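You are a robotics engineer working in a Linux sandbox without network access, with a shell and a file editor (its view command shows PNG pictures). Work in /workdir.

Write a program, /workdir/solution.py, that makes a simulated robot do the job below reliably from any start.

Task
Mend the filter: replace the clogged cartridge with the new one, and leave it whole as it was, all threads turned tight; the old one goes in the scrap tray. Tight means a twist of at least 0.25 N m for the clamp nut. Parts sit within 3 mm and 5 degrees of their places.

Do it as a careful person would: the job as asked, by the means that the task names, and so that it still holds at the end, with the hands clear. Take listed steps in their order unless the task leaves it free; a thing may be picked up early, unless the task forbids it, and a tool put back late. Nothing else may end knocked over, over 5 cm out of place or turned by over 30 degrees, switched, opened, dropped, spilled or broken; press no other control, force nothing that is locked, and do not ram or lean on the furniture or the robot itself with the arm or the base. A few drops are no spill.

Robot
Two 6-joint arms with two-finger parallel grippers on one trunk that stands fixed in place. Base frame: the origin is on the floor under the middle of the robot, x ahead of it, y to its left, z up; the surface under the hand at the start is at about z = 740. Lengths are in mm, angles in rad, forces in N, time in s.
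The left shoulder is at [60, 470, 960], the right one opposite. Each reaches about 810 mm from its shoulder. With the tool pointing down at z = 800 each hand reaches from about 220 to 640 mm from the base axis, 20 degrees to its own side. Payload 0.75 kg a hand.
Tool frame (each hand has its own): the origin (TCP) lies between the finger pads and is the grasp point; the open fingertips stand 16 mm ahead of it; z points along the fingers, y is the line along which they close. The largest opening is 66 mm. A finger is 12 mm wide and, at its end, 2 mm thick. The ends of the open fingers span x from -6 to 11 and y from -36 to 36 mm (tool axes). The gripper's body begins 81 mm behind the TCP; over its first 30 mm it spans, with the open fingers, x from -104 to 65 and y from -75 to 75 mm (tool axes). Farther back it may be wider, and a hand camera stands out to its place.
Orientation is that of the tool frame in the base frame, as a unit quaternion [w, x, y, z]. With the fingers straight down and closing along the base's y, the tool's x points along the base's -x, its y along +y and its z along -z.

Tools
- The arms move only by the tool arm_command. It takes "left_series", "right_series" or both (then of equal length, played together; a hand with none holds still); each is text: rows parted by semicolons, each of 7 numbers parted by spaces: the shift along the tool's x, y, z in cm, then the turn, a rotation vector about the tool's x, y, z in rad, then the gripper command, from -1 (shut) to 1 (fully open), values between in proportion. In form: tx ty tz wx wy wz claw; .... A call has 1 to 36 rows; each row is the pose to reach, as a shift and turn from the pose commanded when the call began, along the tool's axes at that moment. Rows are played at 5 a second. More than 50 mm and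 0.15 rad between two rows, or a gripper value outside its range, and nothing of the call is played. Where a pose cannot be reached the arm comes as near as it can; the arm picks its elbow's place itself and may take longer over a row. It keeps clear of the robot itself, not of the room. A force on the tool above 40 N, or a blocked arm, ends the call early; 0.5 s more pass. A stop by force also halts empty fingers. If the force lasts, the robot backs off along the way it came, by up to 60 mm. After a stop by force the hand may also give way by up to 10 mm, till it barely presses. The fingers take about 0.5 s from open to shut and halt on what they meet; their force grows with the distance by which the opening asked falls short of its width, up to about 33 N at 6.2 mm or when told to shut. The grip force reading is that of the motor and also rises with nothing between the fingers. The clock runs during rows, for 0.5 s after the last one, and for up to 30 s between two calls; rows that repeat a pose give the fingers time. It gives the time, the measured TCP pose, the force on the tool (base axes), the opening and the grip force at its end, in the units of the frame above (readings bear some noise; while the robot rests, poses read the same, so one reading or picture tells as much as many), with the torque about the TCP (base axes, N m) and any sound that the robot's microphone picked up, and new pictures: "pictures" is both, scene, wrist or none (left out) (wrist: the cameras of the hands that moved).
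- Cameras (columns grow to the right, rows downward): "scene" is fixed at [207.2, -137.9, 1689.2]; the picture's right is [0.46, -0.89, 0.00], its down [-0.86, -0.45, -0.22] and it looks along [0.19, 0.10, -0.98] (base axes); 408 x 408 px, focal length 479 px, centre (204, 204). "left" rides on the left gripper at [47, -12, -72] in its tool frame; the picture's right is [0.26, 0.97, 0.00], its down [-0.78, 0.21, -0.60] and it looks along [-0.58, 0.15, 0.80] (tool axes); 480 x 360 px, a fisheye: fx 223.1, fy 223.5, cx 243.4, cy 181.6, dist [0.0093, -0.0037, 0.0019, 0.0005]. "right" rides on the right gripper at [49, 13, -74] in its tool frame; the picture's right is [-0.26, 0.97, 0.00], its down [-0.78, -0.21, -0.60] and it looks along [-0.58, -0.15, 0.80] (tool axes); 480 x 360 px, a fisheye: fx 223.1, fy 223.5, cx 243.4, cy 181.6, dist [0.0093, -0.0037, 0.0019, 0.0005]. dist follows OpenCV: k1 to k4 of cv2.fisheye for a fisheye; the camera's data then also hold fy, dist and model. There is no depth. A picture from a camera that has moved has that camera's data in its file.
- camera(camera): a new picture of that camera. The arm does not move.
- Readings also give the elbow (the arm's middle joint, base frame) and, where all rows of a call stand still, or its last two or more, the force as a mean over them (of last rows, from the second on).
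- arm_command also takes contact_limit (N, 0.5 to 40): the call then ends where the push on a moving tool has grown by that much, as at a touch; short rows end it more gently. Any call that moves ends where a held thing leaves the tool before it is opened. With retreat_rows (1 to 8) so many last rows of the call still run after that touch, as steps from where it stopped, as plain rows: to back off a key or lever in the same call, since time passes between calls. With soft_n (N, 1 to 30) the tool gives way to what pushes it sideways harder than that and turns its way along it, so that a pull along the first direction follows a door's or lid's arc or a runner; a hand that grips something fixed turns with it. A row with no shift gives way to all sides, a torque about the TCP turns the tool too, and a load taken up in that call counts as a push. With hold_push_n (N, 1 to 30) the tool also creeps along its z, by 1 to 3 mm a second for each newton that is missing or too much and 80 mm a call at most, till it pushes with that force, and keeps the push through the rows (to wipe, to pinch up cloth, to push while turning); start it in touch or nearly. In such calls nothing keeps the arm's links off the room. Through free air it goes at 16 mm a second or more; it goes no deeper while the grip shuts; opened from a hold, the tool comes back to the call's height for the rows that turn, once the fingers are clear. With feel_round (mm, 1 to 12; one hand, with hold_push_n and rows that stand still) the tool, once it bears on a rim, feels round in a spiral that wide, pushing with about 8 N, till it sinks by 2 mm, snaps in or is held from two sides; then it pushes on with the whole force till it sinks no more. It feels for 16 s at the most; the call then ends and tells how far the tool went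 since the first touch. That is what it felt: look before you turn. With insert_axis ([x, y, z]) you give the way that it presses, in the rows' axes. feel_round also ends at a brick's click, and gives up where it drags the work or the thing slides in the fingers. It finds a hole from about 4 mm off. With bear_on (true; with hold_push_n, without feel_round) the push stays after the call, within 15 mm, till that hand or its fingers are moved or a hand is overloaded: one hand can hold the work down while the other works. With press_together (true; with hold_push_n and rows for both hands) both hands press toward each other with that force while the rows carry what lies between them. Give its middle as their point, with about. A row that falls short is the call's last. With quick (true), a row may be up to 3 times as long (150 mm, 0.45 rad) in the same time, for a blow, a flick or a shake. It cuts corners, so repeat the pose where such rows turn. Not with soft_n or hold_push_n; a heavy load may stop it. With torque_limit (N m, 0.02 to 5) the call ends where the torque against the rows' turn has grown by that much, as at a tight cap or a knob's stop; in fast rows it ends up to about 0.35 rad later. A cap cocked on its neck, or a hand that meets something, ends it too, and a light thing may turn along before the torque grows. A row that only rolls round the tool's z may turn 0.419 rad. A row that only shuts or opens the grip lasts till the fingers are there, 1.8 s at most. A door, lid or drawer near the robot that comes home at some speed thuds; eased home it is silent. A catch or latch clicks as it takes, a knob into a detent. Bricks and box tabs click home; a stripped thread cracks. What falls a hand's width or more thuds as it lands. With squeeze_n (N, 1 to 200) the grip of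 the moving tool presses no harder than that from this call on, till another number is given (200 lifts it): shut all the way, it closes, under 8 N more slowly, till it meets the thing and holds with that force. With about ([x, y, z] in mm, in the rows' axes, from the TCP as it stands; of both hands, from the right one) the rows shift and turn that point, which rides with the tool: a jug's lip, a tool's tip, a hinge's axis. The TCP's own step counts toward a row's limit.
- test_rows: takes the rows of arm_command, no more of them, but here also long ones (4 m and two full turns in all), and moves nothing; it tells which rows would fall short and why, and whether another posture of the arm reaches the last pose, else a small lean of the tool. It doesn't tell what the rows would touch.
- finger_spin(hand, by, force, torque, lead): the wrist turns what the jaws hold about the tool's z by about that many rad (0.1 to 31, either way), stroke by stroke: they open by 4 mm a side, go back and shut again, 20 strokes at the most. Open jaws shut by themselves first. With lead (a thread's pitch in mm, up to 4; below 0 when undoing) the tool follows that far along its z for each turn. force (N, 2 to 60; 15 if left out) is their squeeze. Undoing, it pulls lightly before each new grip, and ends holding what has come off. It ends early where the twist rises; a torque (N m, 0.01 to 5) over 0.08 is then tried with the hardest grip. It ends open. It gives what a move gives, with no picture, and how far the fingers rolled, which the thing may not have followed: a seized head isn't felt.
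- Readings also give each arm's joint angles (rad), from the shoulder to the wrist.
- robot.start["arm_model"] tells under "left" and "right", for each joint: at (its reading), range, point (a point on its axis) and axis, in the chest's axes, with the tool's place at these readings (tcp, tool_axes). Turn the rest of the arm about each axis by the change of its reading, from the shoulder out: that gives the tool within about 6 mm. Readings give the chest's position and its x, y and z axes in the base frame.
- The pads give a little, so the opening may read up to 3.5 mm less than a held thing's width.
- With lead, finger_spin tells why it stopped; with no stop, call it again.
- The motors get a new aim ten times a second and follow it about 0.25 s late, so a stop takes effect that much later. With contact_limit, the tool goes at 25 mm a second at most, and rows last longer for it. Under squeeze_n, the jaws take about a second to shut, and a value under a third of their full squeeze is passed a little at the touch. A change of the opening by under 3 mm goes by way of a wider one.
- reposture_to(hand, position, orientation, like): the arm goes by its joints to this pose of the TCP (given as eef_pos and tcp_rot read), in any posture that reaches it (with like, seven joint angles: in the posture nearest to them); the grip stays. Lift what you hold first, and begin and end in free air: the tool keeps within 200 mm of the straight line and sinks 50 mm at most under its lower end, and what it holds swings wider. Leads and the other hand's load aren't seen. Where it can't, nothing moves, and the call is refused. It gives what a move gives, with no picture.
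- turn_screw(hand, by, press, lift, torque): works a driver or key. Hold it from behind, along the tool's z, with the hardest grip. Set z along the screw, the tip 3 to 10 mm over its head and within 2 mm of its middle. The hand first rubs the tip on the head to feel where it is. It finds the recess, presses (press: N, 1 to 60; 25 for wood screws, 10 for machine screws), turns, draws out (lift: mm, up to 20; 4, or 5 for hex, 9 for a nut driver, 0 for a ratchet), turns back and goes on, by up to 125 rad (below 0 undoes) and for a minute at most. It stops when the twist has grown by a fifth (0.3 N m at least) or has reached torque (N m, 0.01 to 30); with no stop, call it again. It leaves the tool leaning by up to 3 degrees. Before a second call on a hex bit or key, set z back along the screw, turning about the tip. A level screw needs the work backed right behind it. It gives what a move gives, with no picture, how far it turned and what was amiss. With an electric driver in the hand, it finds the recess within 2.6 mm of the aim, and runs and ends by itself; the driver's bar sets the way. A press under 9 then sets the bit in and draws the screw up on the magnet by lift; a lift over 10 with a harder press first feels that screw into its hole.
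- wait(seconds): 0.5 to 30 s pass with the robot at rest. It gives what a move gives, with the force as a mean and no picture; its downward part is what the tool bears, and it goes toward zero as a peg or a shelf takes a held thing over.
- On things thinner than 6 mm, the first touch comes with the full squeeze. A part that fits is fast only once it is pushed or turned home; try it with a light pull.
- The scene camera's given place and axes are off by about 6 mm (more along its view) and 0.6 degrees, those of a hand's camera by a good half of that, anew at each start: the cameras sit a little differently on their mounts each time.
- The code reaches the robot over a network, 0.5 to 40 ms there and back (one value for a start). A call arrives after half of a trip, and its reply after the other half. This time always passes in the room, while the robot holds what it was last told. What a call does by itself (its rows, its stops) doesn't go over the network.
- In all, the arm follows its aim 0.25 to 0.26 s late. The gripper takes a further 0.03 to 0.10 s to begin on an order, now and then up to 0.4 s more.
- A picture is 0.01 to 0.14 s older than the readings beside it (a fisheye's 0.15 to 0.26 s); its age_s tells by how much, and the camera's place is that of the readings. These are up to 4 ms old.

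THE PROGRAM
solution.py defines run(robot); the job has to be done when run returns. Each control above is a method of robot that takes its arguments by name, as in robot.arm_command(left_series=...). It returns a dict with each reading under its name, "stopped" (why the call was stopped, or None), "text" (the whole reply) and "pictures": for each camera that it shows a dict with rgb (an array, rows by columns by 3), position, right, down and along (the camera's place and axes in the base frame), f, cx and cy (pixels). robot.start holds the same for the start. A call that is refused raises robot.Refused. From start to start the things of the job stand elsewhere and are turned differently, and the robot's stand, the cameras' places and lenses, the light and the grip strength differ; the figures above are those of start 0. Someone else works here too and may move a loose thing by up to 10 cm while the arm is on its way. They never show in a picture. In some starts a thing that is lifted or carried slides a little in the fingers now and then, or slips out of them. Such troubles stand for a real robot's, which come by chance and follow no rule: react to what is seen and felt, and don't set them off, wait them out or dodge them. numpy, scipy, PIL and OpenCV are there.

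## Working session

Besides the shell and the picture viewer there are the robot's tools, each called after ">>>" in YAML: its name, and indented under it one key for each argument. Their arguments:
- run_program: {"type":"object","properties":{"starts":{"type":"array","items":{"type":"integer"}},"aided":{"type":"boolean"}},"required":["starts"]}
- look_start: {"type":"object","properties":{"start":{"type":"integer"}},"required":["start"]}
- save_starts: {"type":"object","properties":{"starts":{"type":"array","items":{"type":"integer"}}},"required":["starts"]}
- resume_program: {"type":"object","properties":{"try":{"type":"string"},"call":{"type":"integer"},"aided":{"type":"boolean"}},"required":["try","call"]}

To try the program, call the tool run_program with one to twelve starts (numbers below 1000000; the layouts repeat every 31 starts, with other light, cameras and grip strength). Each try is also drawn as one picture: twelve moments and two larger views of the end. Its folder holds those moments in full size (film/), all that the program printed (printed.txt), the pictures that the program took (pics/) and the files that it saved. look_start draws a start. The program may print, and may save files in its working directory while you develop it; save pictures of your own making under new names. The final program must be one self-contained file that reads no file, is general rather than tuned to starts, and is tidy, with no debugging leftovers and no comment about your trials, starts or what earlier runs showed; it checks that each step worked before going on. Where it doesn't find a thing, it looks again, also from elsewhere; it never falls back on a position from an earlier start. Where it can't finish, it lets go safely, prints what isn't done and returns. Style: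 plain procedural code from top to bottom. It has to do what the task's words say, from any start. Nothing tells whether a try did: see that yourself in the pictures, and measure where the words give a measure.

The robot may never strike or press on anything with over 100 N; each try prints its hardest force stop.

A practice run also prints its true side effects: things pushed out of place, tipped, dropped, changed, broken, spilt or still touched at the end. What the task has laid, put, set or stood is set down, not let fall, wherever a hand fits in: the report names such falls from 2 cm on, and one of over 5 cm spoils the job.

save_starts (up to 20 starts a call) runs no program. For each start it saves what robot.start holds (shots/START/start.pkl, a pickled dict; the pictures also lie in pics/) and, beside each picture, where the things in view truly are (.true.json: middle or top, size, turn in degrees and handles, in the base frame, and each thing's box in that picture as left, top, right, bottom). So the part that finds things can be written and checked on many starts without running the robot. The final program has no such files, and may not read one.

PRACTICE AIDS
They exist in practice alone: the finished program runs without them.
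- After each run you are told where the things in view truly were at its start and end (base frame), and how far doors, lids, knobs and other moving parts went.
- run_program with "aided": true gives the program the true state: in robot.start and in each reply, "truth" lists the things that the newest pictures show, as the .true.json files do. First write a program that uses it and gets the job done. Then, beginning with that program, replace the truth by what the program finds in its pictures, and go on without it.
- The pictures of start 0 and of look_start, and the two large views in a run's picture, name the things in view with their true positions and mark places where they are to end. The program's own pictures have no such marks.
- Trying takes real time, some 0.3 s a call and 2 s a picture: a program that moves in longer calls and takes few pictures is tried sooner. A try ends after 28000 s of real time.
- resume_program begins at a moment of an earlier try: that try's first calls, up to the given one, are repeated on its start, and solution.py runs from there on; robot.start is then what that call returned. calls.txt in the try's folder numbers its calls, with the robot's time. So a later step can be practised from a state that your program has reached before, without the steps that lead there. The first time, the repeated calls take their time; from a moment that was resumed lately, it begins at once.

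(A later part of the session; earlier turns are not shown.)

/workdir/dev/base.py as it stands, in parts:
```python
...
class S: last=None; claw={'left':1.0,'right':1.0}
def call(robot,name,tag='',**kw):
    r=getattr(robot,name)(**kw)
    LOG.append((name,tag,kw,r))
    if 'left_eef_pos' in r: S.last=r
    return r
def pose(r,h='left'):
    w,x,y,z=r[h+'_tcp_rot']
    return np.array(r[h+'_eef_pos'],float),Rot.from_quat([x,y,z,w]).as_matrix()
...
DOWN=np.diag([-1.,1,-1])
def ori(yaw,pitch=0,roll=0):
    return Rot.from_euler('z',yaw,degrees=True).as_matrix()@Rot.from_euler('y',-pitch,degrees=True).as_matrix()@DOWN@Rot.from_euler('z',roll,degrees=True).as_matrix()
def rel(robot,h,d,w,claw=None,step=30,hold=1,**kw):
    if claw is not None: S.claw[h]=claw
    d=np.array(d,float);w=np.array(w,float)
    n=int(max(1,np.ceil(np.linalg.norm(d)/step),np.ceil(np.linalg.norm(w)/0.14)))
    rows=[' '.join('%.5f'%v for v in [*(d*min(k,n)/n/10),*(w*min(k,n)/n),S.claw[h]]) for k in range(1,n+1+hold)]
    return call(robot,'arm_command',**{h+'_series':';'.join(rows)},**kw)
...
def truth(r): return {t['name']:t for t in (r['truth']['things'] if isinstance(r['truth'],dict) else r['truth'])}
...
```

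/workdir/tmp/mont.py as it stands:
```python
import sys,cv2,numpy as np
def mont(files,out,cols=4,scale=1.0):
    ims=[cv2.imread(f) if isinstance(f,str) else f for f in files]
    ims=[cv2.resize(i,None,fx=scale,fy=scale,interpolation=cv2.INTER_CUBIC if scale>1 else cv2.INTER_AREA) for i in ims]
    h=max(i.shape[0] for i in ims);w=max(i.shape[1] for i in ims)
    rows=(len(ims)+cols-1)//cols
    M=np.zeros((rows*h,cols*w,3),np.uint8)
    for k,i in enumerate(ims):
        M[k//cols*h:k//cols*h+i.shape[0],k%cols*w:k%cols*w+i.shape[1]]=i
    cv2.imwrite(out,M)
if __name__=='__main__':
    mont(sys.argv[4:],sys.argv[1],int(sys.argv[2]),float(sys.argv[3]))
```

>>> run_program:
  starts: [3]
  aided: true

```text
start 3: the program ran to its end; ended at 25 s after 26 calls; force stops 0; side effects: none; picture: runs/002_start3/film.png
truly, at the start (base frame, mm): new cartridge middle [461.0, 250.0, 770.0], turned -98.0 degrees; filter dome middle [415.0, 60.0, 818.0], turned -90.0 degrees; clamp nut middle [415.0, 60.0, 870.0], turned -90.0 degrees; clogged cartridge middle [415.0, 60.0, 818.0], turned -90.0 degrees; scrap top [415.0, -120.0, 744.0], turned -90.0 degrees; scrap tray middle [415.0, -120.0, 757.0], turned -90.0 degrees; yellow hose plug middle [410.0, 409.0, 748.0], turned 90.0 degrees; red hose plug middle [370.0, 409.0, 748.0], turned 90.0 degrees; white hose plug middle [330.0, 409.0, 748.0], turned 90.0 degrees; blue hose plug middle [290.0, 409.0, 748.0], turned 90.0 degrees; green hose plug middle [250.0, 409.0, 748.0], turned 90.0 degrees; filter leaflet middle [683.0, 150.0, 873.0], turned -79.0 degrees; orange work t-shirt middle [359.0, -459.0, 782.0], its own corners (two of the hem, then the upper outer ends) [[404.0, -364.0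, 742.0], [257.0, -430.0, 742.0], [264.0, -481.0, 753.0], [408.0, -425.0, 741.0]], the middle of its top edge [264.0, -498.0, 742.0], 13% lying open
truly, at the end (base frame, mm): new cartridge middle [461.0, 250.0, 770.0], turned -98.0 degrees; filter dome middle [415.0, 60.0, 818.0], turned -90.0 degrees; clamp nut middle [415.0, 60.0, 870.0], turned -90.0 degrees; clogged cartridge middle [415.0, 60.0, 818.0], turned -90.0 degrees; scrap top [415.0, -120.0, 744.0], turned -90.0 degrees; scrap tray middle [415.0, -120.0, 757.0], turned -90.0 degrees; filter leaflet middle [683.0, 150.0, 873.0], turned -79.0 degrees; orange work t-shirt middle [359.0, -459.0, 782.0], its own corners (two of the hem, then the upper outer ends) [[404.0, -364.0, 742.0], [257.0, -430.0, 742.0], [264.0, -481.0, 753.0], [408.0, -425.0, 741.0]], the middle of its top edge [264.0, -498.0, 742.0], 13% lying open; yellow hose plug middle [410.0, 409.0, 748.0], turned 90.0 degrees; red hose plug middle [370.0, 409.0, 748.0], turned 90.0 degrees; white hose plug middle [330.0, 409.0, 748.0], turned 90.0 degrees; blue hose plug middle [290.0, 409.0, 748.0], turned 90.0 degrees; green hose plug middle [250.0, 409.0, 748.0], turned 90.0 degrees
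25, -0.003, 1.491, -0.005] stop None
   err [ 1.04 -0.18 -7.2 ] [0.22 0.36 0.08] F [3.9, -2.5, -0.5] None
   err [-0.56  1.92 -1.6 ] [0.37 0.42 0.1 ] F [1.2, -2.2, -2.6] None
   err [ 1.54 -0.18  2.1 ] [-0.57 -0.13  0.69] F [2.6, -4.5, -0.6] None
view2 t 13.2 p [396.9  82.5 922.1] z [0.334, -0.383, -0.862] F [2.6, -4.5, -0.6] T [0.12, 0.05, 0.03] op 65.9 0.0 q [0.855, 0.295, 0.0, 1.744, 0.0, 0.571, 0.01] stop None
   err [-0.63  2.82  2.6 ] [ 0.11 -0.29  0.1 ] F [3.4, -3.1, -2.6] None
   err [-1.23  1.72  2.9 ] [ 0.07 -0.32 -0.18] F [-1.2, 1.3, 0.3] None
   err [-0.53 -0.08  1.9 ] [-0.18 -0.37 -0.28] F [-2.8, 1.4, 1.0] None
view3 t 16.5 p [362.1 120.4 871.9] z [0.465, -0.539, -0.702] F [-2.8, 1.4, 1.0] T [0.07, 0.07, -0.01] op 65.9 0.0 q [0.857, 0.222, 0.0, 2.208, -0.01, -0.08, 0.005] stop None
   err [-25.12  29.66 -67.3 ] [ -7.97 -47.29 -73.93] F [-2.8, 3.8, 0.6] None
   err [-25.12  29.26 -67.1 ] [ -8.33 -46.75 -72.8 ] F [-2.1, 1.5, 0.2] None
   err [-24.82  29.26 -66.9 ] [ -8.45 -46.77 -72.79] F [-2.7, 2.6, 0.2] None
view4 t 18.8 p [364.  119.5 873.1] z [0.46, -0.523, -0.717] F [-2.7, 2.6, 0.2] T [-0.06, -0.02, 0.03] op 65.9 0.0 q [0.86, 0.222, 0.0, 2.187, 0.206, -0.037, -0.152] stop None
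   err [-3.56 -4.68  1.5 ] [ 1.04 -1.11  0.38] F [-3.4, 3.4, -0.5] None
   err [-3.36 -4.68  1.6 ] [ 1.13 -1.17  0.41] F [-3.0, 3.8, -0.4] None
   err [-4.36 -5.58  1.5 ] [ 0.63 -0.65  0.78] F [-2.6, 2.3, 0.6] None
view5 t 25.4 p [391.   77.1 931.5] z [0.39, -0.419, -0.82] F [-2.6, 2.3, 0.6] T [0.04, 0.0, 0.05] op 65.9 0.1 q [0.885, 0.257, 0.0, 1.799, 3.061, -0.476, -0.166] stop None
clock: 25.4
left_eef_pos: [391.0, 77.1, 931.5]
left_tcp_rot: [0.079, 0.811, -0.503, 0.29]
left_ft_force: [-2.6, 2.3, 0.6]
left_torque: [0.04, 0.0, 0.05]
left_opening: 65.9
left_grasp_force: 0.1
left_joint angles: [0.885, 0.257, 0.0, 1.799, 3.061, -0.476, -0.166]
left_elbow: [144.2, 366.2, 1235.6]
left hand out of reach, approached as far as the arm can: row 1 (row 1: joint 4 at its end (1 is at the shoulder); short by 5.0 mm and 0.035 rad)
right_eef_pos: [248.0, -328.8, 1048.5]
right_tcp_rot: [0.0, 0.001, 1.0, 0.003]
right_ft_force: [0.6, 1.9, -0.5]
right_torque: [-0.01, -0.03, 0.0]
right_opening: 66.1
right_grasp_force: 0.0
right_joint angles: [0.639, -0.412, 0.0, 2.018, 0.007, 1.532, 0.641]
right_elbow: [6.5, -510.7, 1256.3]
left joints allow a turn about the tool's z of: [2.793, -3.142]
chest position: [-0.1, -0.1, 960.0]
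chest axes: [[1.0, 0.0, 0.0], [0.0, 1.0, 0.0], [0.0, 0.0, 1.0]]
```

```bash
cd /workdir; ls runs/* runs/*/pics; head -c 3500 runs/002_start3/printed.txt; python3 tmp/mont.py tmp/a.png 3 1.2 runs/002_start3/pics/*left.png
```

```text
runs/002_start3:
calls.txt
film
film.png
log.pkl
pics
printed.txt
solution.py

runs/002_start3/pics:
000_left.json
000_left.png
000_right.json
000_right.png
000_scene.json
000_scene.png
006_left.json
006_left.png
010_left.json
010_left.png
015_left.json
015_left.png
020_left.json
020_left.png
024_left.json
024_left.png
029_left.json
029_left.png
030_scene.json
030_scene.png
/workdir/runs/002_start3
   err [-0.8  2.9 -0.3] [ 0.46 -0.23  0.  ] F [1.9, 1.6, 2.3] None
   err [-0.33  0.64  1.7 ] [ 0.67 -0.18  0.55] F [-5.0, 5.0, -1.4] None
   err [ 0.67 -3.26 -0.1 ] [-0.45 -0.43 -0.43] F [1.8, -2.4, 1.9] None
   err [-1.33 -0.66 -3.1 ] [ 0.05  0.1  -0.43] F [1.3, -3.1, -0.1] None
view0 t 6.6 p [374.4 104.7 956.9] z [-0.002, 0.001, -1.0] F [1.3, -3.1, -0.1] T [-0.05, -0.04, -0.02] op 65.9 0.0 q [0.86, 0.459, 0.0, 1.265, 0.0, 1.421, -0.005] stop None
dict_keys(['stopped', 'text', 'taken', 'truth', 'pictures']) taken
   err [-1.   2.5 -1.2] [ 0.35  0.22 -0.07] F [-5.4, 5.9, -0.8] None
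   err [0.1 0.5 0.3] [-0.01  0.26 -0.07] F [-5.5, 5.8, -0.5] None
   err [1.5 0.7 1. ] [ 0.16 -0.2  -0.07] F [-4.9, 5.8, -0.2] None
view1 t 9.8 p [416.5  60.7 921. ] z [0.003, 0.003, -1.0] F [-4.9, 5.8, -0.2] T [-0.01, 0.05, -0.07] op 65.9 0.1 q [0.855, 0.726, 0.0, 0.925, -0.003, 1.491, -0.005] stop None
   err [ 1.04 -0.18 -7.2 ] [0.22 0.36 0.08] F [3.9, -2.5, -0.5] None
   err [-0.56  1.92 -1.6 ] [0.37 0.42 0.1 ] F [1.2, -2.2, -2.6] None
   err [ 1.54 -0.18  2.1 ] [-0.57 -0.13  0.69] F [2.6, -4.5, -0.6] None
view2 t 13.2 p [396.9  82.5 922.1] z [0.334, -0.383, -0.862] F [2.6, -4.5, -0.6] T [0.12, 0.05, 0.03] op 65.9 0.0 q [0.855, 0.295, 0.0, 1.744, 0.0, 0.571, 0.01] stop None
   err [-0.63  2.82  2.6 ] [ 0.11 -0.29  0.1 ] F [3.4, -3.1, -2.6] None
   err [-1.23  1.72  2.9 ] [ 0.07 -0.32 -0.18] F [-1.2, 1.3, 0.3] None
   err [-0.53 -0.08  1.9 ] [-0.18 -0.37 -0.28] F [-2.8, 1.4, 1.0] None
view3 t 16.5 p [362.1 120.4 871.9] z [0.465, -0.539, -0.702] F [-2.8, 1.4, 1.0] T [0.07, 0.07, -0.01] op 65.9 0.0 q [0.857, 0.222, 0.0, 2.208, -0.01, -0.08, 0.005] stop None
   err [-25.12  29.66 -67.3 ] [ -7.97 -47.29 -73.93] F [-2.8, 3.8, 0.6] None
   err [-25.12  29.26 -67.1 ] [ -8.33 -46.75 -72.8 ] F [-2.1, 1.5, 0.2] None
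   err [-24.82  29.26 -66.9 ] [ -8.45 -46.77 -72.79] F [-2.7, 2.6, 0.2] None
view4 t 18.8 p [364.  119.5 873.1] z [0.46, -0.523, -0.717] F [-2.7, 2.6, 0.2] T [-0.06, -0.02, 0.03] op 65.9 0.0 q [0.86, 0.222, 0.0, 2.187, 0.206, -0.037, -0.152] stop None
   err [-3.56 -4.68  1.5 ] [ 1.04 -1.11  0.38] F [-3.4, 3.4, -0.5] None
   err [-3.36 -4.68  1.6 ] [ 1.13 -1.17  0.41] F [-3.0, 3.8, -0.4] None
   err [-4.36 -5.58  1.5 ] [ 0.63 -0.65  0.78] F [-2.6, 2.3, 0.6] None
view5 t 25.4 p [391.   77.1 931.5] z [0.39, -0.419, -0.82] F [-2.6, 2.3, 0.6] T [0.04, 0.0, 0.05] op 65.9 0.1 q [0.885, 0.257, 0.0, 1.799, 3.061, -0.476, -0.166] stop None
clock: 25.4
left_eef_pos: [391.0, 77.1, 931.5]
left_tcp_rot: [0.079, 0.811, -0.503, 0.29]
left_ft_force: [-2.6, 2.3, 0.6]
left_torque: [0.04, 0.0, 0.05]
left_opening: 65.9
left_grasp_force: 0.1
left_joint angles: [0.885, 0.257, 0.0, 1.799, 3.061, -0.476, -0.166]
left_elbow: [144.2, 366.2, 1235.6]
left hand out of reach, approached as far as the arm can: row 1 (row 1: joint 4 at its end (1 is at the shoulder); short by 5.0 mm and 0.035 rad)
right_eef_pos: [248.0, -328.8, 1048.5]
right_tcp_rot: [0.0, 0.001, 1.0, 0.003]
right_ft_force: [0.6, 1.9, -0.5]
right_torque: [-0.01, -0.03, 0.0]
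right_opening: 66.1
right_grasp_force: 0.0
right_joint angles: [0.639, -0.412, 0.0, 2.018, 0.007, 1.532, 0.641]
right_elbow: [6.5, -510.7, 1256.3]
left joints allow a turn about the tool's z of: [2.793, -3.142]
chest position: [-0.1, -0.1, 960.0]
chest axes: [[1.0, 0.0, 0.0], [0.0, 1.0, 0.0], [0.0, 0.0, 1.0]]
```

View /workdir/tmp/a.png

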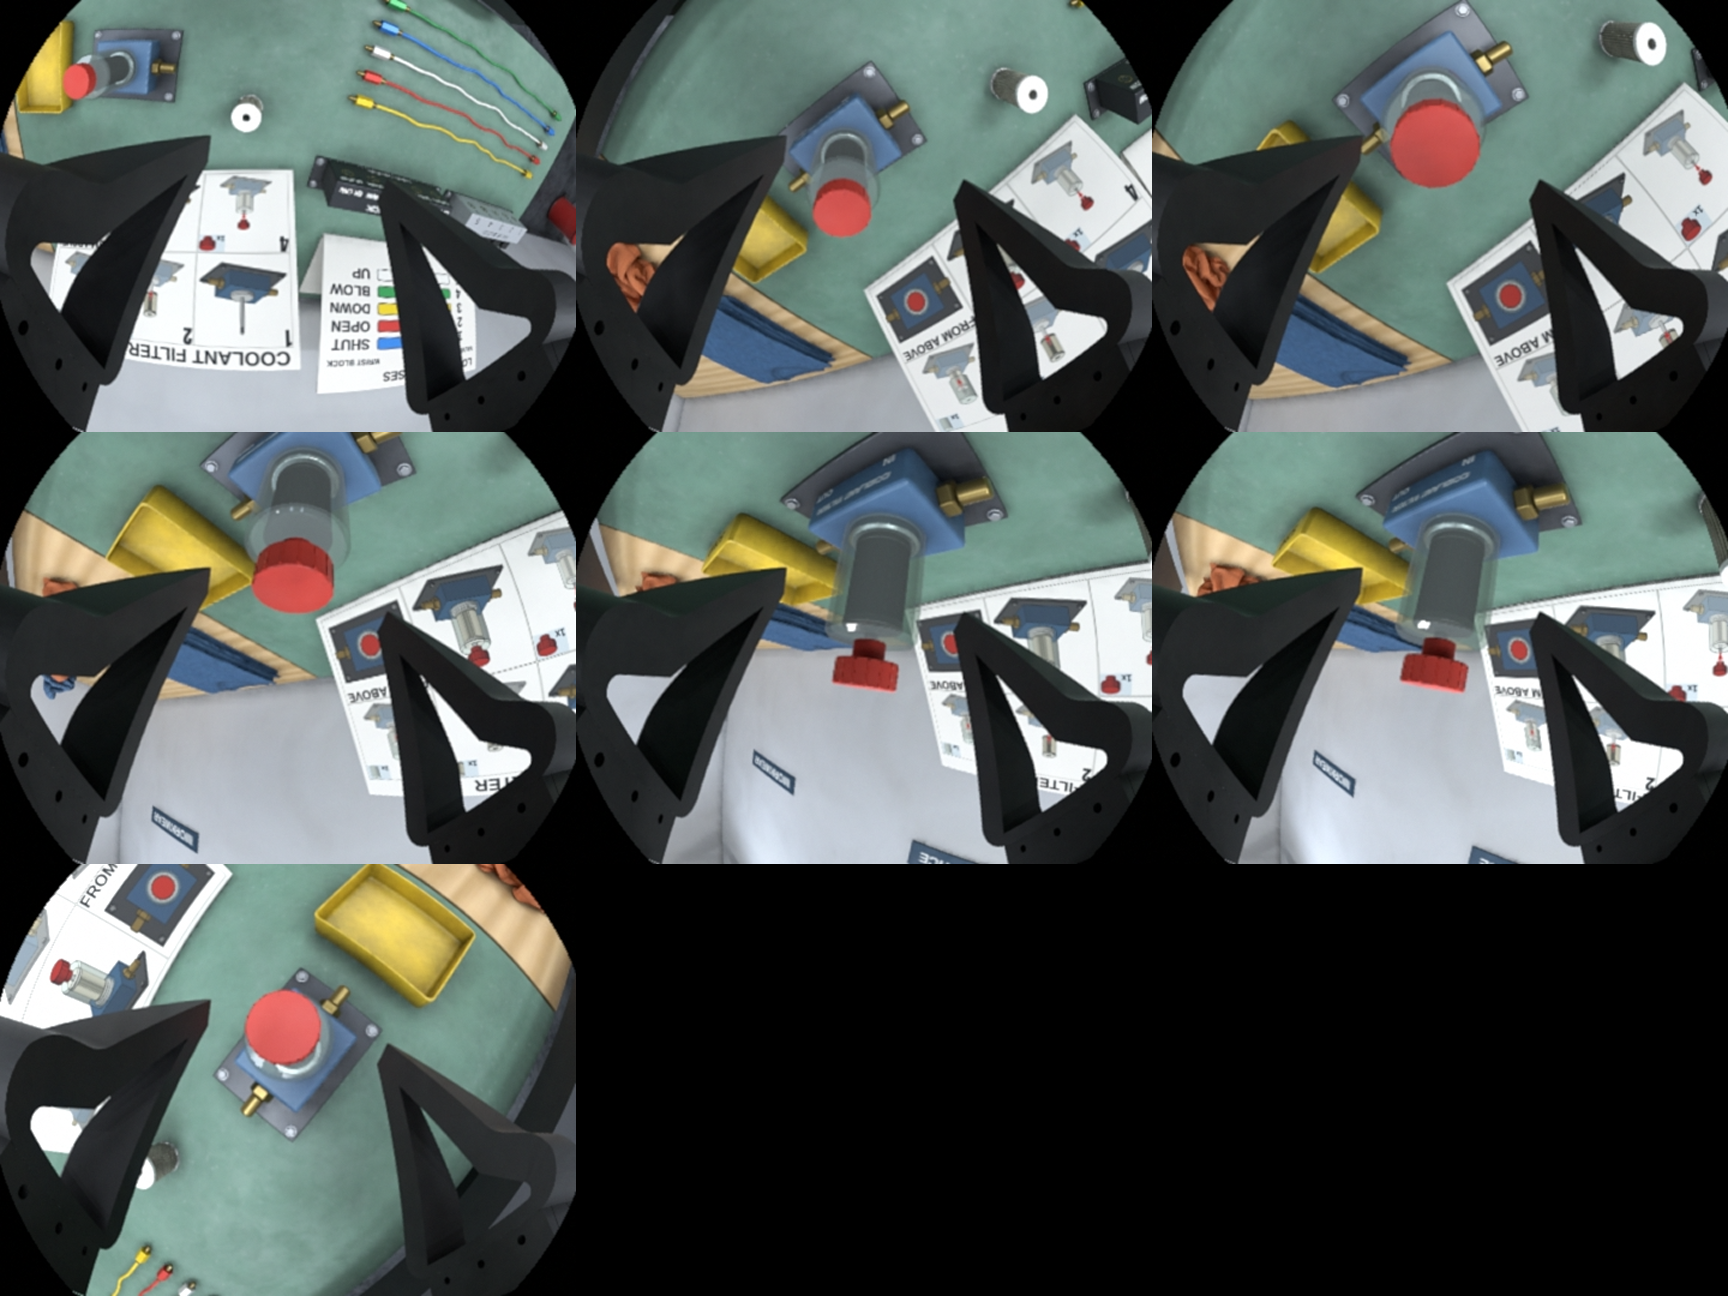

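```bash
cd /workdir; python3 -c "
import cv2,numpy as np,sys
sys.path.insert(0,'tmp')
from mont import mont
P='runs/002_start3/pics/'
a=cv2.imread(P+'010_left.png')[0:170,140:330]
b=cv2.imread(P+'020_left.png')[0:230,160:370]
c=cv2.imread(P+'029_left.png')[70:240,150:340]
d=cv2.imread(P+'015_left.png')[0:170,150:360]
mont([a,b,c,d],'tmp/a.png',2,3.5)"
python3 - <<'E'
import pickle
L=pickle.load(open('/workdir/runs/002_start3/log.pkl','rb'))
for n,t,kw,r in L[17:23]:
    print(n,kw if n!='arm_command' else '',[l for l in r['text'].split('\n') if not l.startswith(('left_','right_','chest'))])
print(L[5][3]['truth'][:3] if isinstance(L[5][3]['truth'],list) else L[5][3]['truth'])
print(L[4][3].keys())
E
```

```text
camera {'camera': 'left'} ['taken']
arm_command  ['clock: 17.3', "left hand out of reach, approached as far as the arm can: row 1 (row 1: the arm can't take that pose from this posture; short by 4.0 mm and 0.105 rad)", "left joints allow a turn about the tool's z of: [3.142, -3.491]"]
arm_command  ['clock: 18.1', "left hand out of reach, approached as far as the arm can: row 1 (row 1: the arm can't take that pose from this posture; short by 6.0 mm and 0.122 rad)", "left joints allow a turn about the tool's z of: [3.142, -3.84]"]
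arm_command  ['clock: 18.8', "left hand out of reach, approached as far as the arm can: row 1 (row 1: the arm can't take that pose from this posture; short by 7.0 mm and 0.122 rad)", "left joints allow a turn about the tool's z of: [2.967, -4.014]"]
camera {'camera': 'left'} ['taken']
arm_command  ['clock: 23.9', "left joints allow a turn about the tool's z of: [0.0, 0.0]"]
[{'name': 'new cartridge', 'centre': [461.0, 250.0, 770.0], 'size': [38.0, 38.0, 60.0], 'yaw': -98.0, 'tilt': 0, 'foot_top_z': [740.0, 800.0]}, {'name': 'filter dome', 'centre': [415.0, 60.0, 818.0], 'size': [58.0, 58.0, 76.0], 'yaw': -90.0, 'tilt': 0, 'foot_top_z': [780.0, 856.0]}, {'name': 'clamp nut', 'centre': [415.0, 60.0, 870.0], 'size': [38.0, 38.0, 28.0], 'yaw': -90.0, 'tilt': 0, 'foot_top_z': [856.0, 884.0]}]
dict_keys(['stopped', 'text', 'clock', 'left_eef_pos', 'left_tcp_rot', 'left_ft_force', 'left_torque', 'left_opening', 'left_grasp_force', 'left_joint angles', 'left_elbow', 'right_eef_pos', 'right_tcp_rot', 'right_ft_force', 'right_torque', 'right_opening', 'right_grasp_force', 'right_joint angles', 'right_elbow', "left joints allow a turn about the tool's z of", 'chest position', 'chest axes', 'truth', 'pictures'])
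```

View /workdir/tmp/a.png

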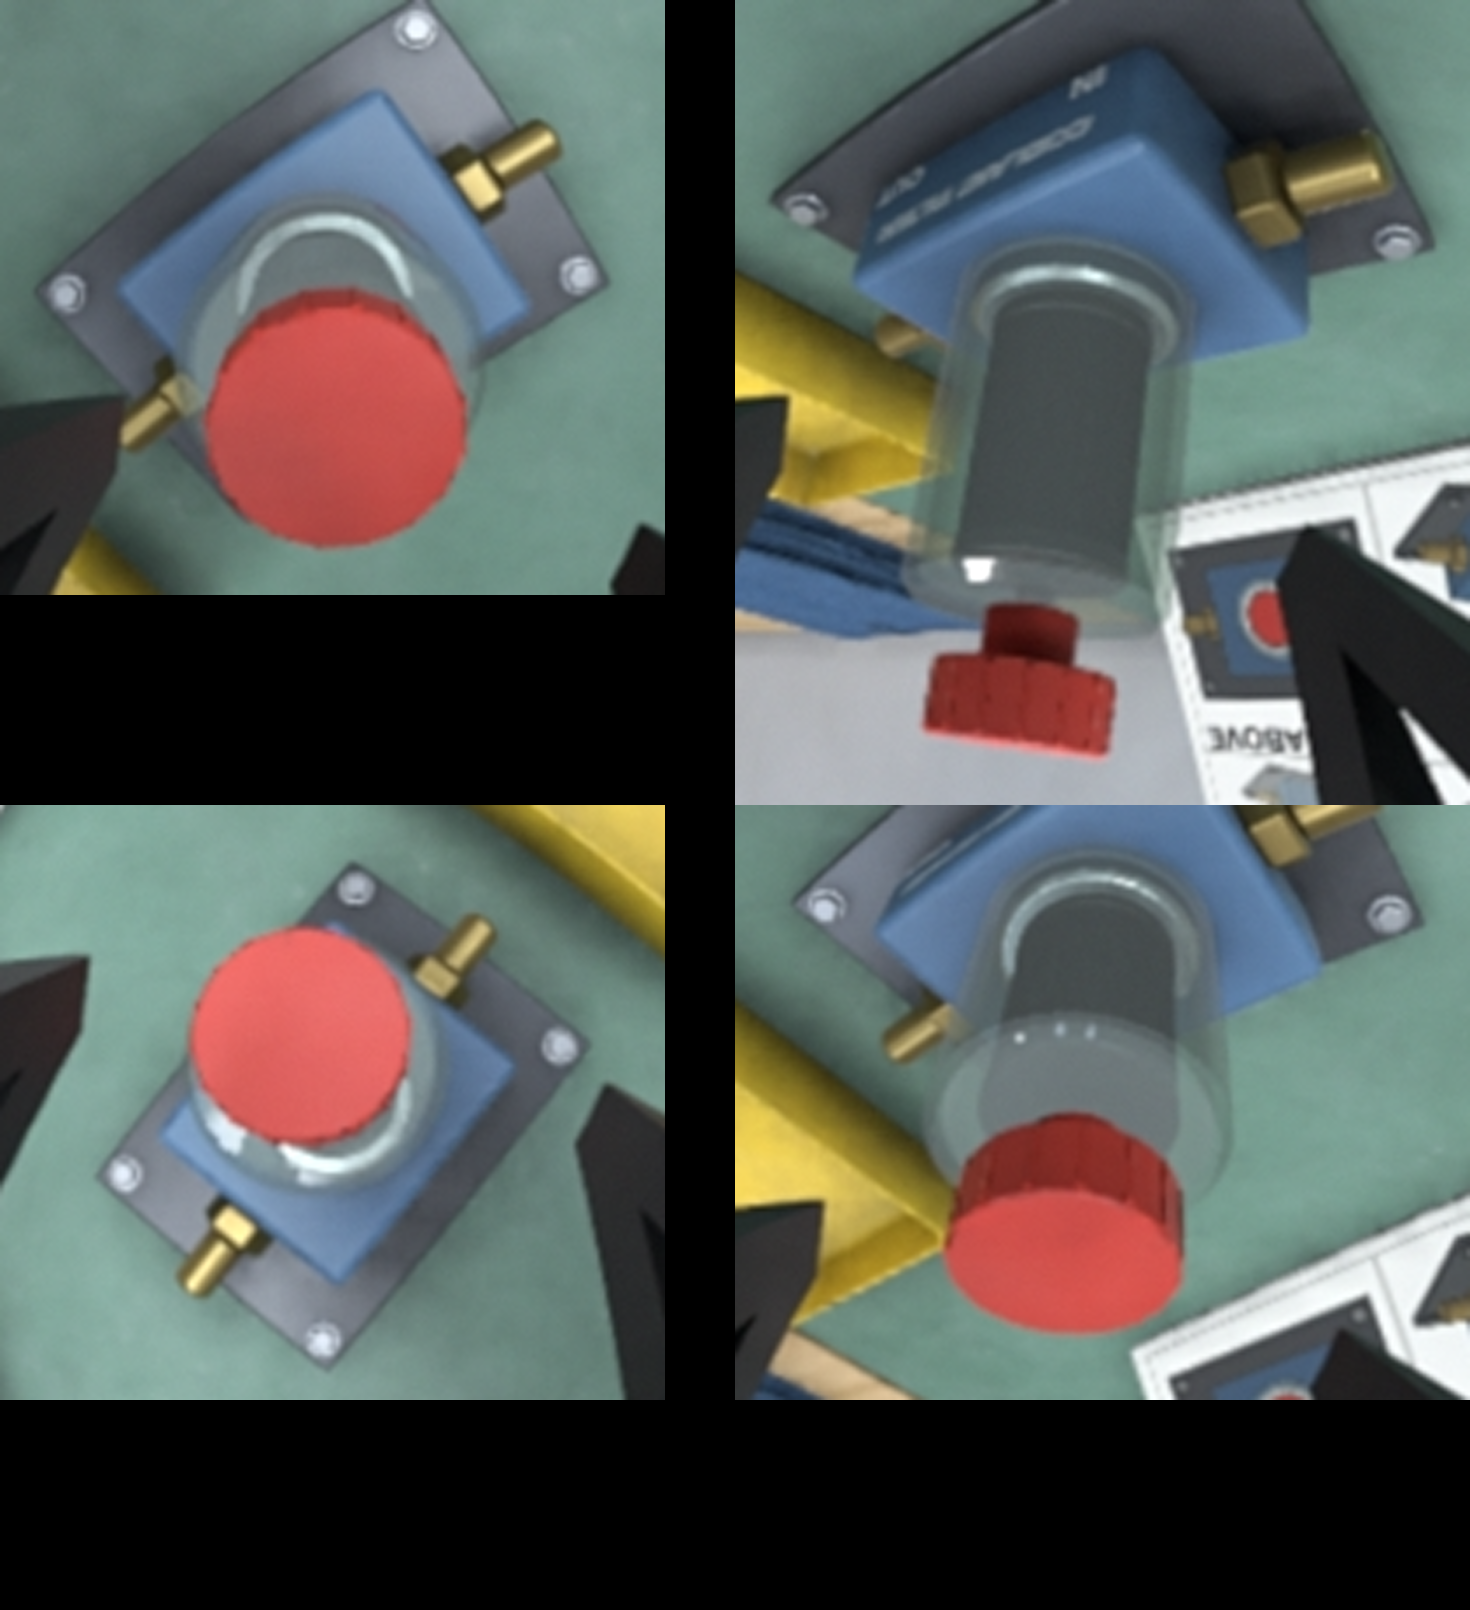

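```bash
cd /workdir; cat > dev/geo.py <<'E'
import numpy as np, json, cv2, pickle
from scipy.spatial.transform import Rotation as Rot
from scipy.optimize import least_squares
np.set_printoptions(precision=2, suppress=True, linewidth=160)
def load(f):
    c=json.load(open(f+'.json')); c['rgb']=cv2.imread(f+'.png')[:,:,::-1].copy(); return c
def campose(c): return np.array(c['position'],float),Rot.from_matrix(np.array([c['right'],c['down'],c['along']]).T).as_matrix()
def projc(c,X):
    X=np.atleast_2d(X)
    if c.get('model')=='fisheye':
        r=np.hypot(X[:,0],X[:,1])+1e-9; t=np.arctan2(r,X[:,2]); k=c['dist']
        d=t*(1+k[0]*t**2+k[1]*t**4+k[2]*t**6+k[3]*t**8)/r
        return np.stack([c['cx']+c['f']*d*X[:,0],c['cy']+c['fy']*d*X[:,1]],1)
    return np.stack([c['cx']+c['f']*X[:,0]/X[:,2],c['cy']+c.get('fy',c['f'])*X[:,1]/X[:,2]],1)
def proj(c,P,pr=None):
    p,R=pr or campose(c); return projc(c,(np.atleast_2d(P)-p)@R)
E
cat > tmp/ba.py <<'E'
import sys; sys.path.insert(0,'dev')
from geo import *
P='runs/002_start3/pics/'
O={'010':((140,0),(0,0),[('s',-1,1,415,29),('s',1,1,578,274),('s',-1,-1,66,294),('p',1,1,609,283),('p',-1,-1,34,291),('b',-1,1,382,88),('b',1,1,533,308),('b',-1,-1,117,293),('n',0,0,337,426)]),
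'029':((150,70),(0,805),[('s',1,-1,356,887),('s',-1,-1,559,1047),('s',-1,1,323,1338),('s',1,1,123,1173),('p',1,-1,352,861),('p',-1,-1,592,1044),('p',-1,1,328,1371),('p',1,1,95,1177),('b',-1,-1,516,1068),('b',-1,1,337,1284),('b',1,1,158,1137),('n',0,0,301,1035)]),
'020':((160,0),(735,0),[('s',-1,-1,806,209),('s',1,1,1397,242),('b',-1,1,1143,140),('b',1,1,1312,334),('b',-1,-1,853,281),('p',-1,-1,772,203),('p',1,1,1434,245),('n',0,0,1015,743)]),
'015':((150,0),(735,805),[('s',-1,-1,825,907),('s',1,1,1390,913),('p',-1,-1,793,904),('p',1,1,1423,922),('b',-1,-1,876,933),('b',1,1,1323,970),('n',0,0,1063,1268)])}
C={k:load(P+k+'_left') for k in O}
o=np.array([415,60,740.])
def res(x):
    D={'s':x[0:3],'p':x[3:6],'b':[x[6],x[7],40],'n':[0,0,144]};r=[]
    for i,(k,(a,b,L)) in enumerate(O.items()):
        p,R=campose(C[k]); e=x[8+6*i:14+6*i]
        pr=(p+e[:3],Rot.from_rotvec(np.radians(e[3:])).as_matrix()@R)
        for t,sx,sy,u,v in L:
            r+=list(proj(C[k],o+np.array(D[t])*[sx,sy,1],pr)[0]-((np.array([u,v])-b+.5)/3.5-.5+a))
    return np.array(r)
s=least_squares(res,np.r_[45,55,5,50,65,3,35,40,np.zeros(24)])
print(s.x[:8]);print(s.x[8:].reshape(-1,6));print(s.fun.std(),s.fun)
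E
python3 tmp/ba.py
```

```text
[45.35 64.99  9.79 53.42 73.15  7.37 35.72 43.13]
[[  5.83  -9.26  -6.24   3.21  -1.35  -1.2 ]
 [  0.13  -6.94  -7.74   1.44  -2.36  -2.45]
 [  3.2  -10.4   -1.48   2.08  -1.17  -3.16]
 [  5.6   -8.59  -3.35   2.75  -1.54  -2.46]]
0.33958852604902945 [ 0.03  0.04  0.39  0.52  0.27  0.19  0.23 -0.15  0.2   0.28 -0.45  0.08 -0.49 -0.21 -0.42 -0.87  0.22  0.13  0.    0.14  0.4  -0.1  -0.03  0.48  0.18  0.06
  0.24  0.02 -0.59  0.35 -0.4  -0.23  0.29 -0.03  0.06 -1.2  -0.09  0.38 -0.14 -0.04  0.06  0.15  0.24 -0.05  0.22 -0.05 -0.27 -0.27 -0.74 -0.36  0.06  0.55
 -0.19 -0.49  0.31  0.65  0.4   0.05  0.58 -0.01 -0.1   0.18 -0.11 -0.23  0.22  0.02 -0.56  0.27 -0.14 -0.21  0.12 -0.02]
```

```bash
cd /workdir; cat > tmp/c.py <<'E'
import sys; sys.path[:0]=['dev','tmp']
from geo import *
from base import pose
from mont import mont
ims=[]
for s in range(12):
    d=pickle.load(open(f'shots/{s}/start.pkl','rb'))
    o=[]
    for h in ['left','right']:
        c=d['pictures'][h]; p,R=pose(d,h); pc,Rc=campose(c)
        o+=[R.T@(pc-p),np.degrees(Rot.from_matrix(R.T@Rc).as_rotvec()),d[h+'_opening']]
    print(s,*o,d['pictures']['scene']['rgb'].shape,list(d['pictures']['scene'].keys())[-3:])
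    a=d['pictures']['left']['rgb'][:,:,::-1]
    ims.append(np.hstack([a[100:150,140:190],a[140:190,305:355]]))
mont(ims,'tmp/a.png',4,4)
mont([f'shots/{s}/pics/000_left.png' for s in range(12)],'tmp/b.png',4,0.8)
E
python3 tmp/c.py
```

```text
0 [ 47.77 -12.34 -71.93] [-31.14 -23.99  72.39] 66.3 [ 48.19  12.55 -74.56] [-25.69 -33.29 100.83] 66.1 (408, 408, 3) ['cy', 'age_s', 'rgb']
1 [ 47.42 -13.15 -74.33] [-31.12 -23.88  72.34] 65.9 [ 48.91  13.19 -74.7 ] [-25.63 -33.38 100.8 ] 66.5 (408, 408, 3) ['cy', 'age_s', 'rgb']
2 [ 48.22 -12.25 -74.41] [-31.14 -23.9   72.54] 66.2 [ 48.99  12.6  -74.48] [-25.65 -33.24 101.  ] 66.1 (408, 408, 3) ['cy', 'age_s', 'rgb']
3 [ 48.22 -12.15 -74.27] [-31.17 -24.    72.41] 65.9 [ 48.97  12.74 -74.76] [-25.62 -33.43 100.84] 66.1 (408, 408, 3) ['cy', 'age_s', 'rgb']
4 [ 49.56 -13.35 -74.21] [-31.23 -23.99  72.4 ] 66.1 [ 48.19  12.93 -74.77] [-25.76 -33.43 100.77] 65.8 (408, 408, 3) ['cy', 'age_s', 'rgb']
5 [ 48.42 -12.15 -74.22] [-31.31 -24.11  72.4 ] 65.9 [ 48.82  12.74 -74.86] [-25.86 -33.31 100.72] 66.2 (408, 408, 3) ['cy', 'age_s', 'rgb']
6 [ 48.22 -11.95 -74.41] [-31.21 -24.09  72.49] 66.1 [ 49.15  12.8  -74.78] [-25.74 -33.39 100.81] 66.0 (408, 408, 3) ['cy', 'age_s', 'rgb']
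7 [ 47.57 -13.4  -74.37] [-31.16 -24.01  72.29] 66.0 [ 48.76  13.29 -74.69] [-25.67 -33.31 100.73] 65.9 (408, 408, 3) ['cy', 'age_s', 'rgb']
8 [ 47.62 -13.35 -74.38] [-31.15 -24.    72.44] 66.2 [ 48.49  13.1  -74.69] [-25.73 -33.27 100.69] 66.0 (408, 408, 3) ['cy', 'age_s', 'rgb']
9 [ 49.34 -12.95 -74.41] [-31.12 -24.09  72.4 ] 65.9 [ 48.27  12.54 -74.47] [-25.7  -33.42 100.84] 65.9 (408, 408, 3) ['cy', 'age_s', 'rgb']
10 [ 49.22 -12.01 -74.22] [-31.2  -24.01  72.51] 66.3 [ 48.84  12.49 -74.63] [-25.69 -33.45 100.81] 65.6 (408, 408, 3) ['cy', 'age_s', 'rgb']
11 [ 47.77 -12.6  -74.3 ] [-31.23 -23.91  72.44] 65.8 [ 48.82  12.84 -74.86] [-25.63 -33.35 100.76] 66.0 (408, 408, 3) ['cy', 'age_s', 'rgb']
```

View /workdir/tmp/a.png

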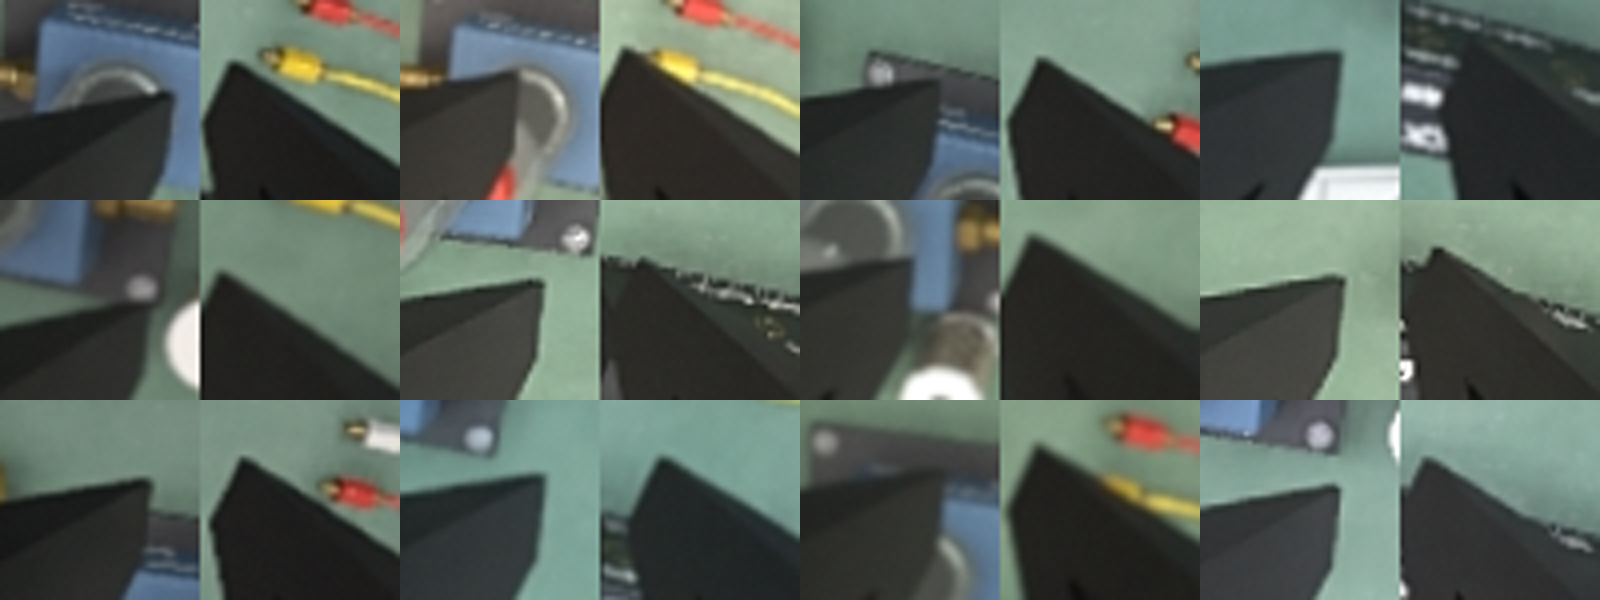

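View /workdir/tmp/b.png

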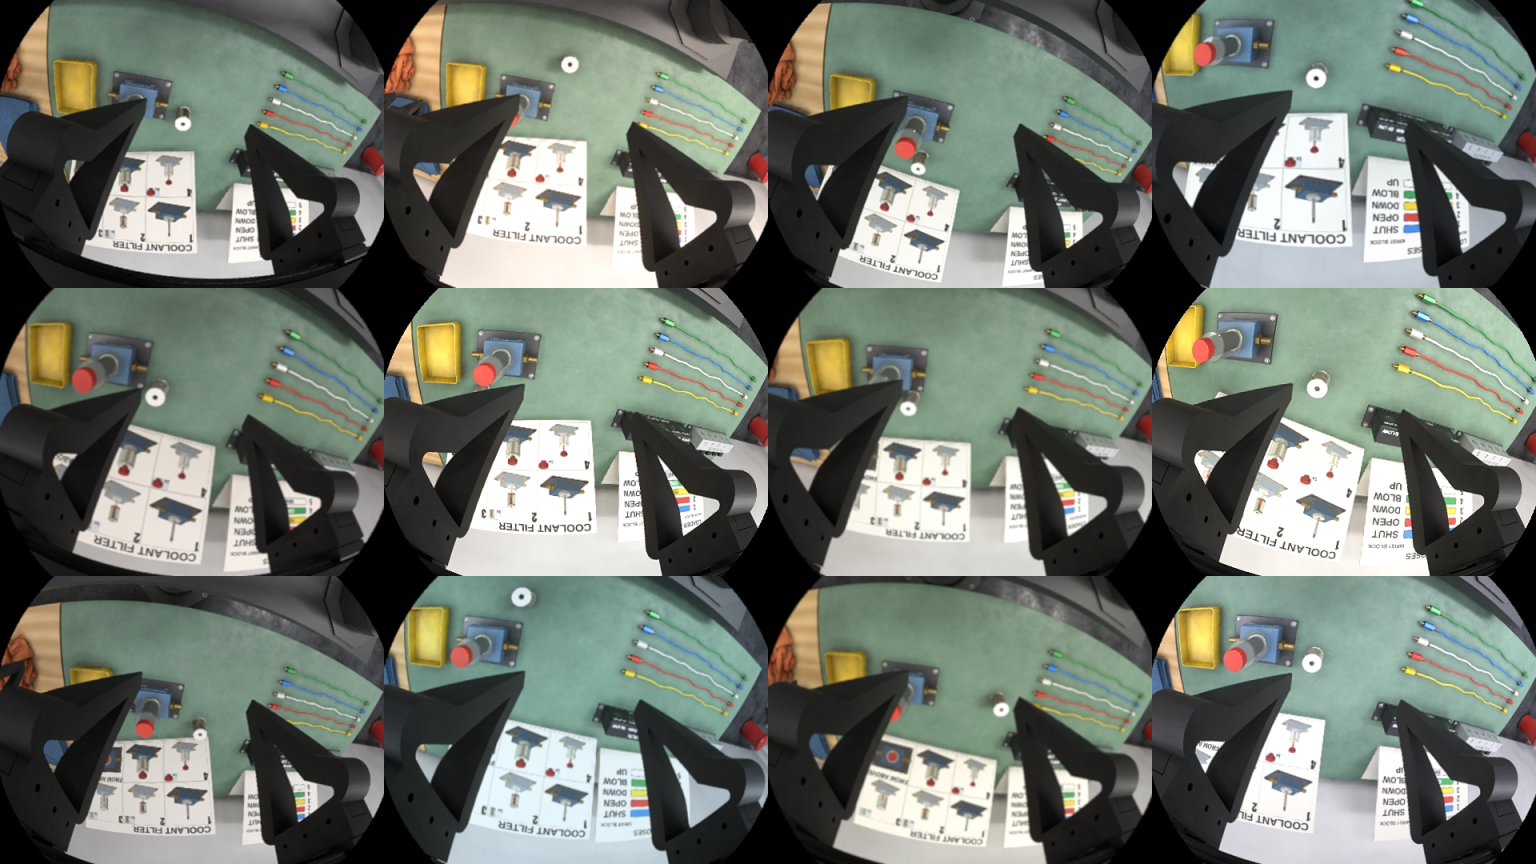

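```bash
cd /workdir; cat >> dev/base.py <<'E'
CMD={}
def cgo(robot,h,p,R,tag='',**kw):
    if h not in CMD: CMD[h]=pose(S.last,h)
    p0,R0=CMD[h]
    r=rel(robot,h,R0.T@(np.array(p)-p0),Rot.from_matrix(R0.T@R).as_rotvec(),tag=(tag,h,np.array(p,float),R),**kw)
    CMD[h]=(np.array(p,float),R)
    ex=[l for l in r['text'].split('\n') if not l.startswith(('left_','right_','chest','clock')) and 'allow a turn' not in l]
    if ex or r['stopped']: print(tag,r['stopped'],ex)
    return r
E
cat > dev/e2.py <<'E'
def main(robot):
    T=truth(robot.start); c=np.array(T['clamp nut']['centre'])
    cgo(robot,'right',[250,-330,1050],DOWN)
    yaw=np.degrees(np.arctan2(c[1]-470,c[0]-60))
    u=np.array([np.cos(np.radians(yaw)),np.sin(np.radians(yaw)),0]); v=np.cross([0,0,1],u); z=np.array([0,0,1.])
    def pic(t=''): call(robot,'camera',tag=t,camera='left')
    cgo(robot,'left',[c[0]-110,c[1]+200,950],ori(yaw,-15))
    cgo(robot,'left',[c[0]-110,c[1]+200,850],ori(yaw,-15))
    for cl in [1,0.5,0,-0.5,-0.9,1]:
        cgo(robot,'left',*CMD['left'],claw=cl,hold=3); pic('fing')
    cgo(robot,'left',[c[0]-110,c[1]+200,950],ori(yaw,0))
    for roll in [0,-40,-80,-120,-40,0,40,80,120,0]:
        cgo(robot,'left',c+[0,0,60],ori(yaw,0,roll),hold=2); pic('roll')
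    for p,R in [(c-60*u+90*z,ori(yaw)),(c-60*u+20*z,ori(yaw)),(c-80*u-20*z,ori(yaw,10)),(c-60*u+40*v+20*z,ori(yaw-30)),(c-60*u-40*v+20*z,ori(yaw+30)),(c+60*z,ori(yaw))]:
        cgo(robot,'left',p,R,hold=2); pic('view')
    p=c+50*z
    for ax in (u,v,z):
        for d in [2,4,6,8,10,8,6,4,2,0,-2,-4,-6,-8,-6,-4,-2,0]:
            cgo(robot,'left',p+d*ax,ori(yaw),tag='hys',hold=1)
            if d%4==0: pic('hys')
    call(robot,'wait',seconds=3)
    call(robot,'wait',seconds=3)
E
cat dev/base.py dev/e2.py > solution.py
```

```text
(no output)
```

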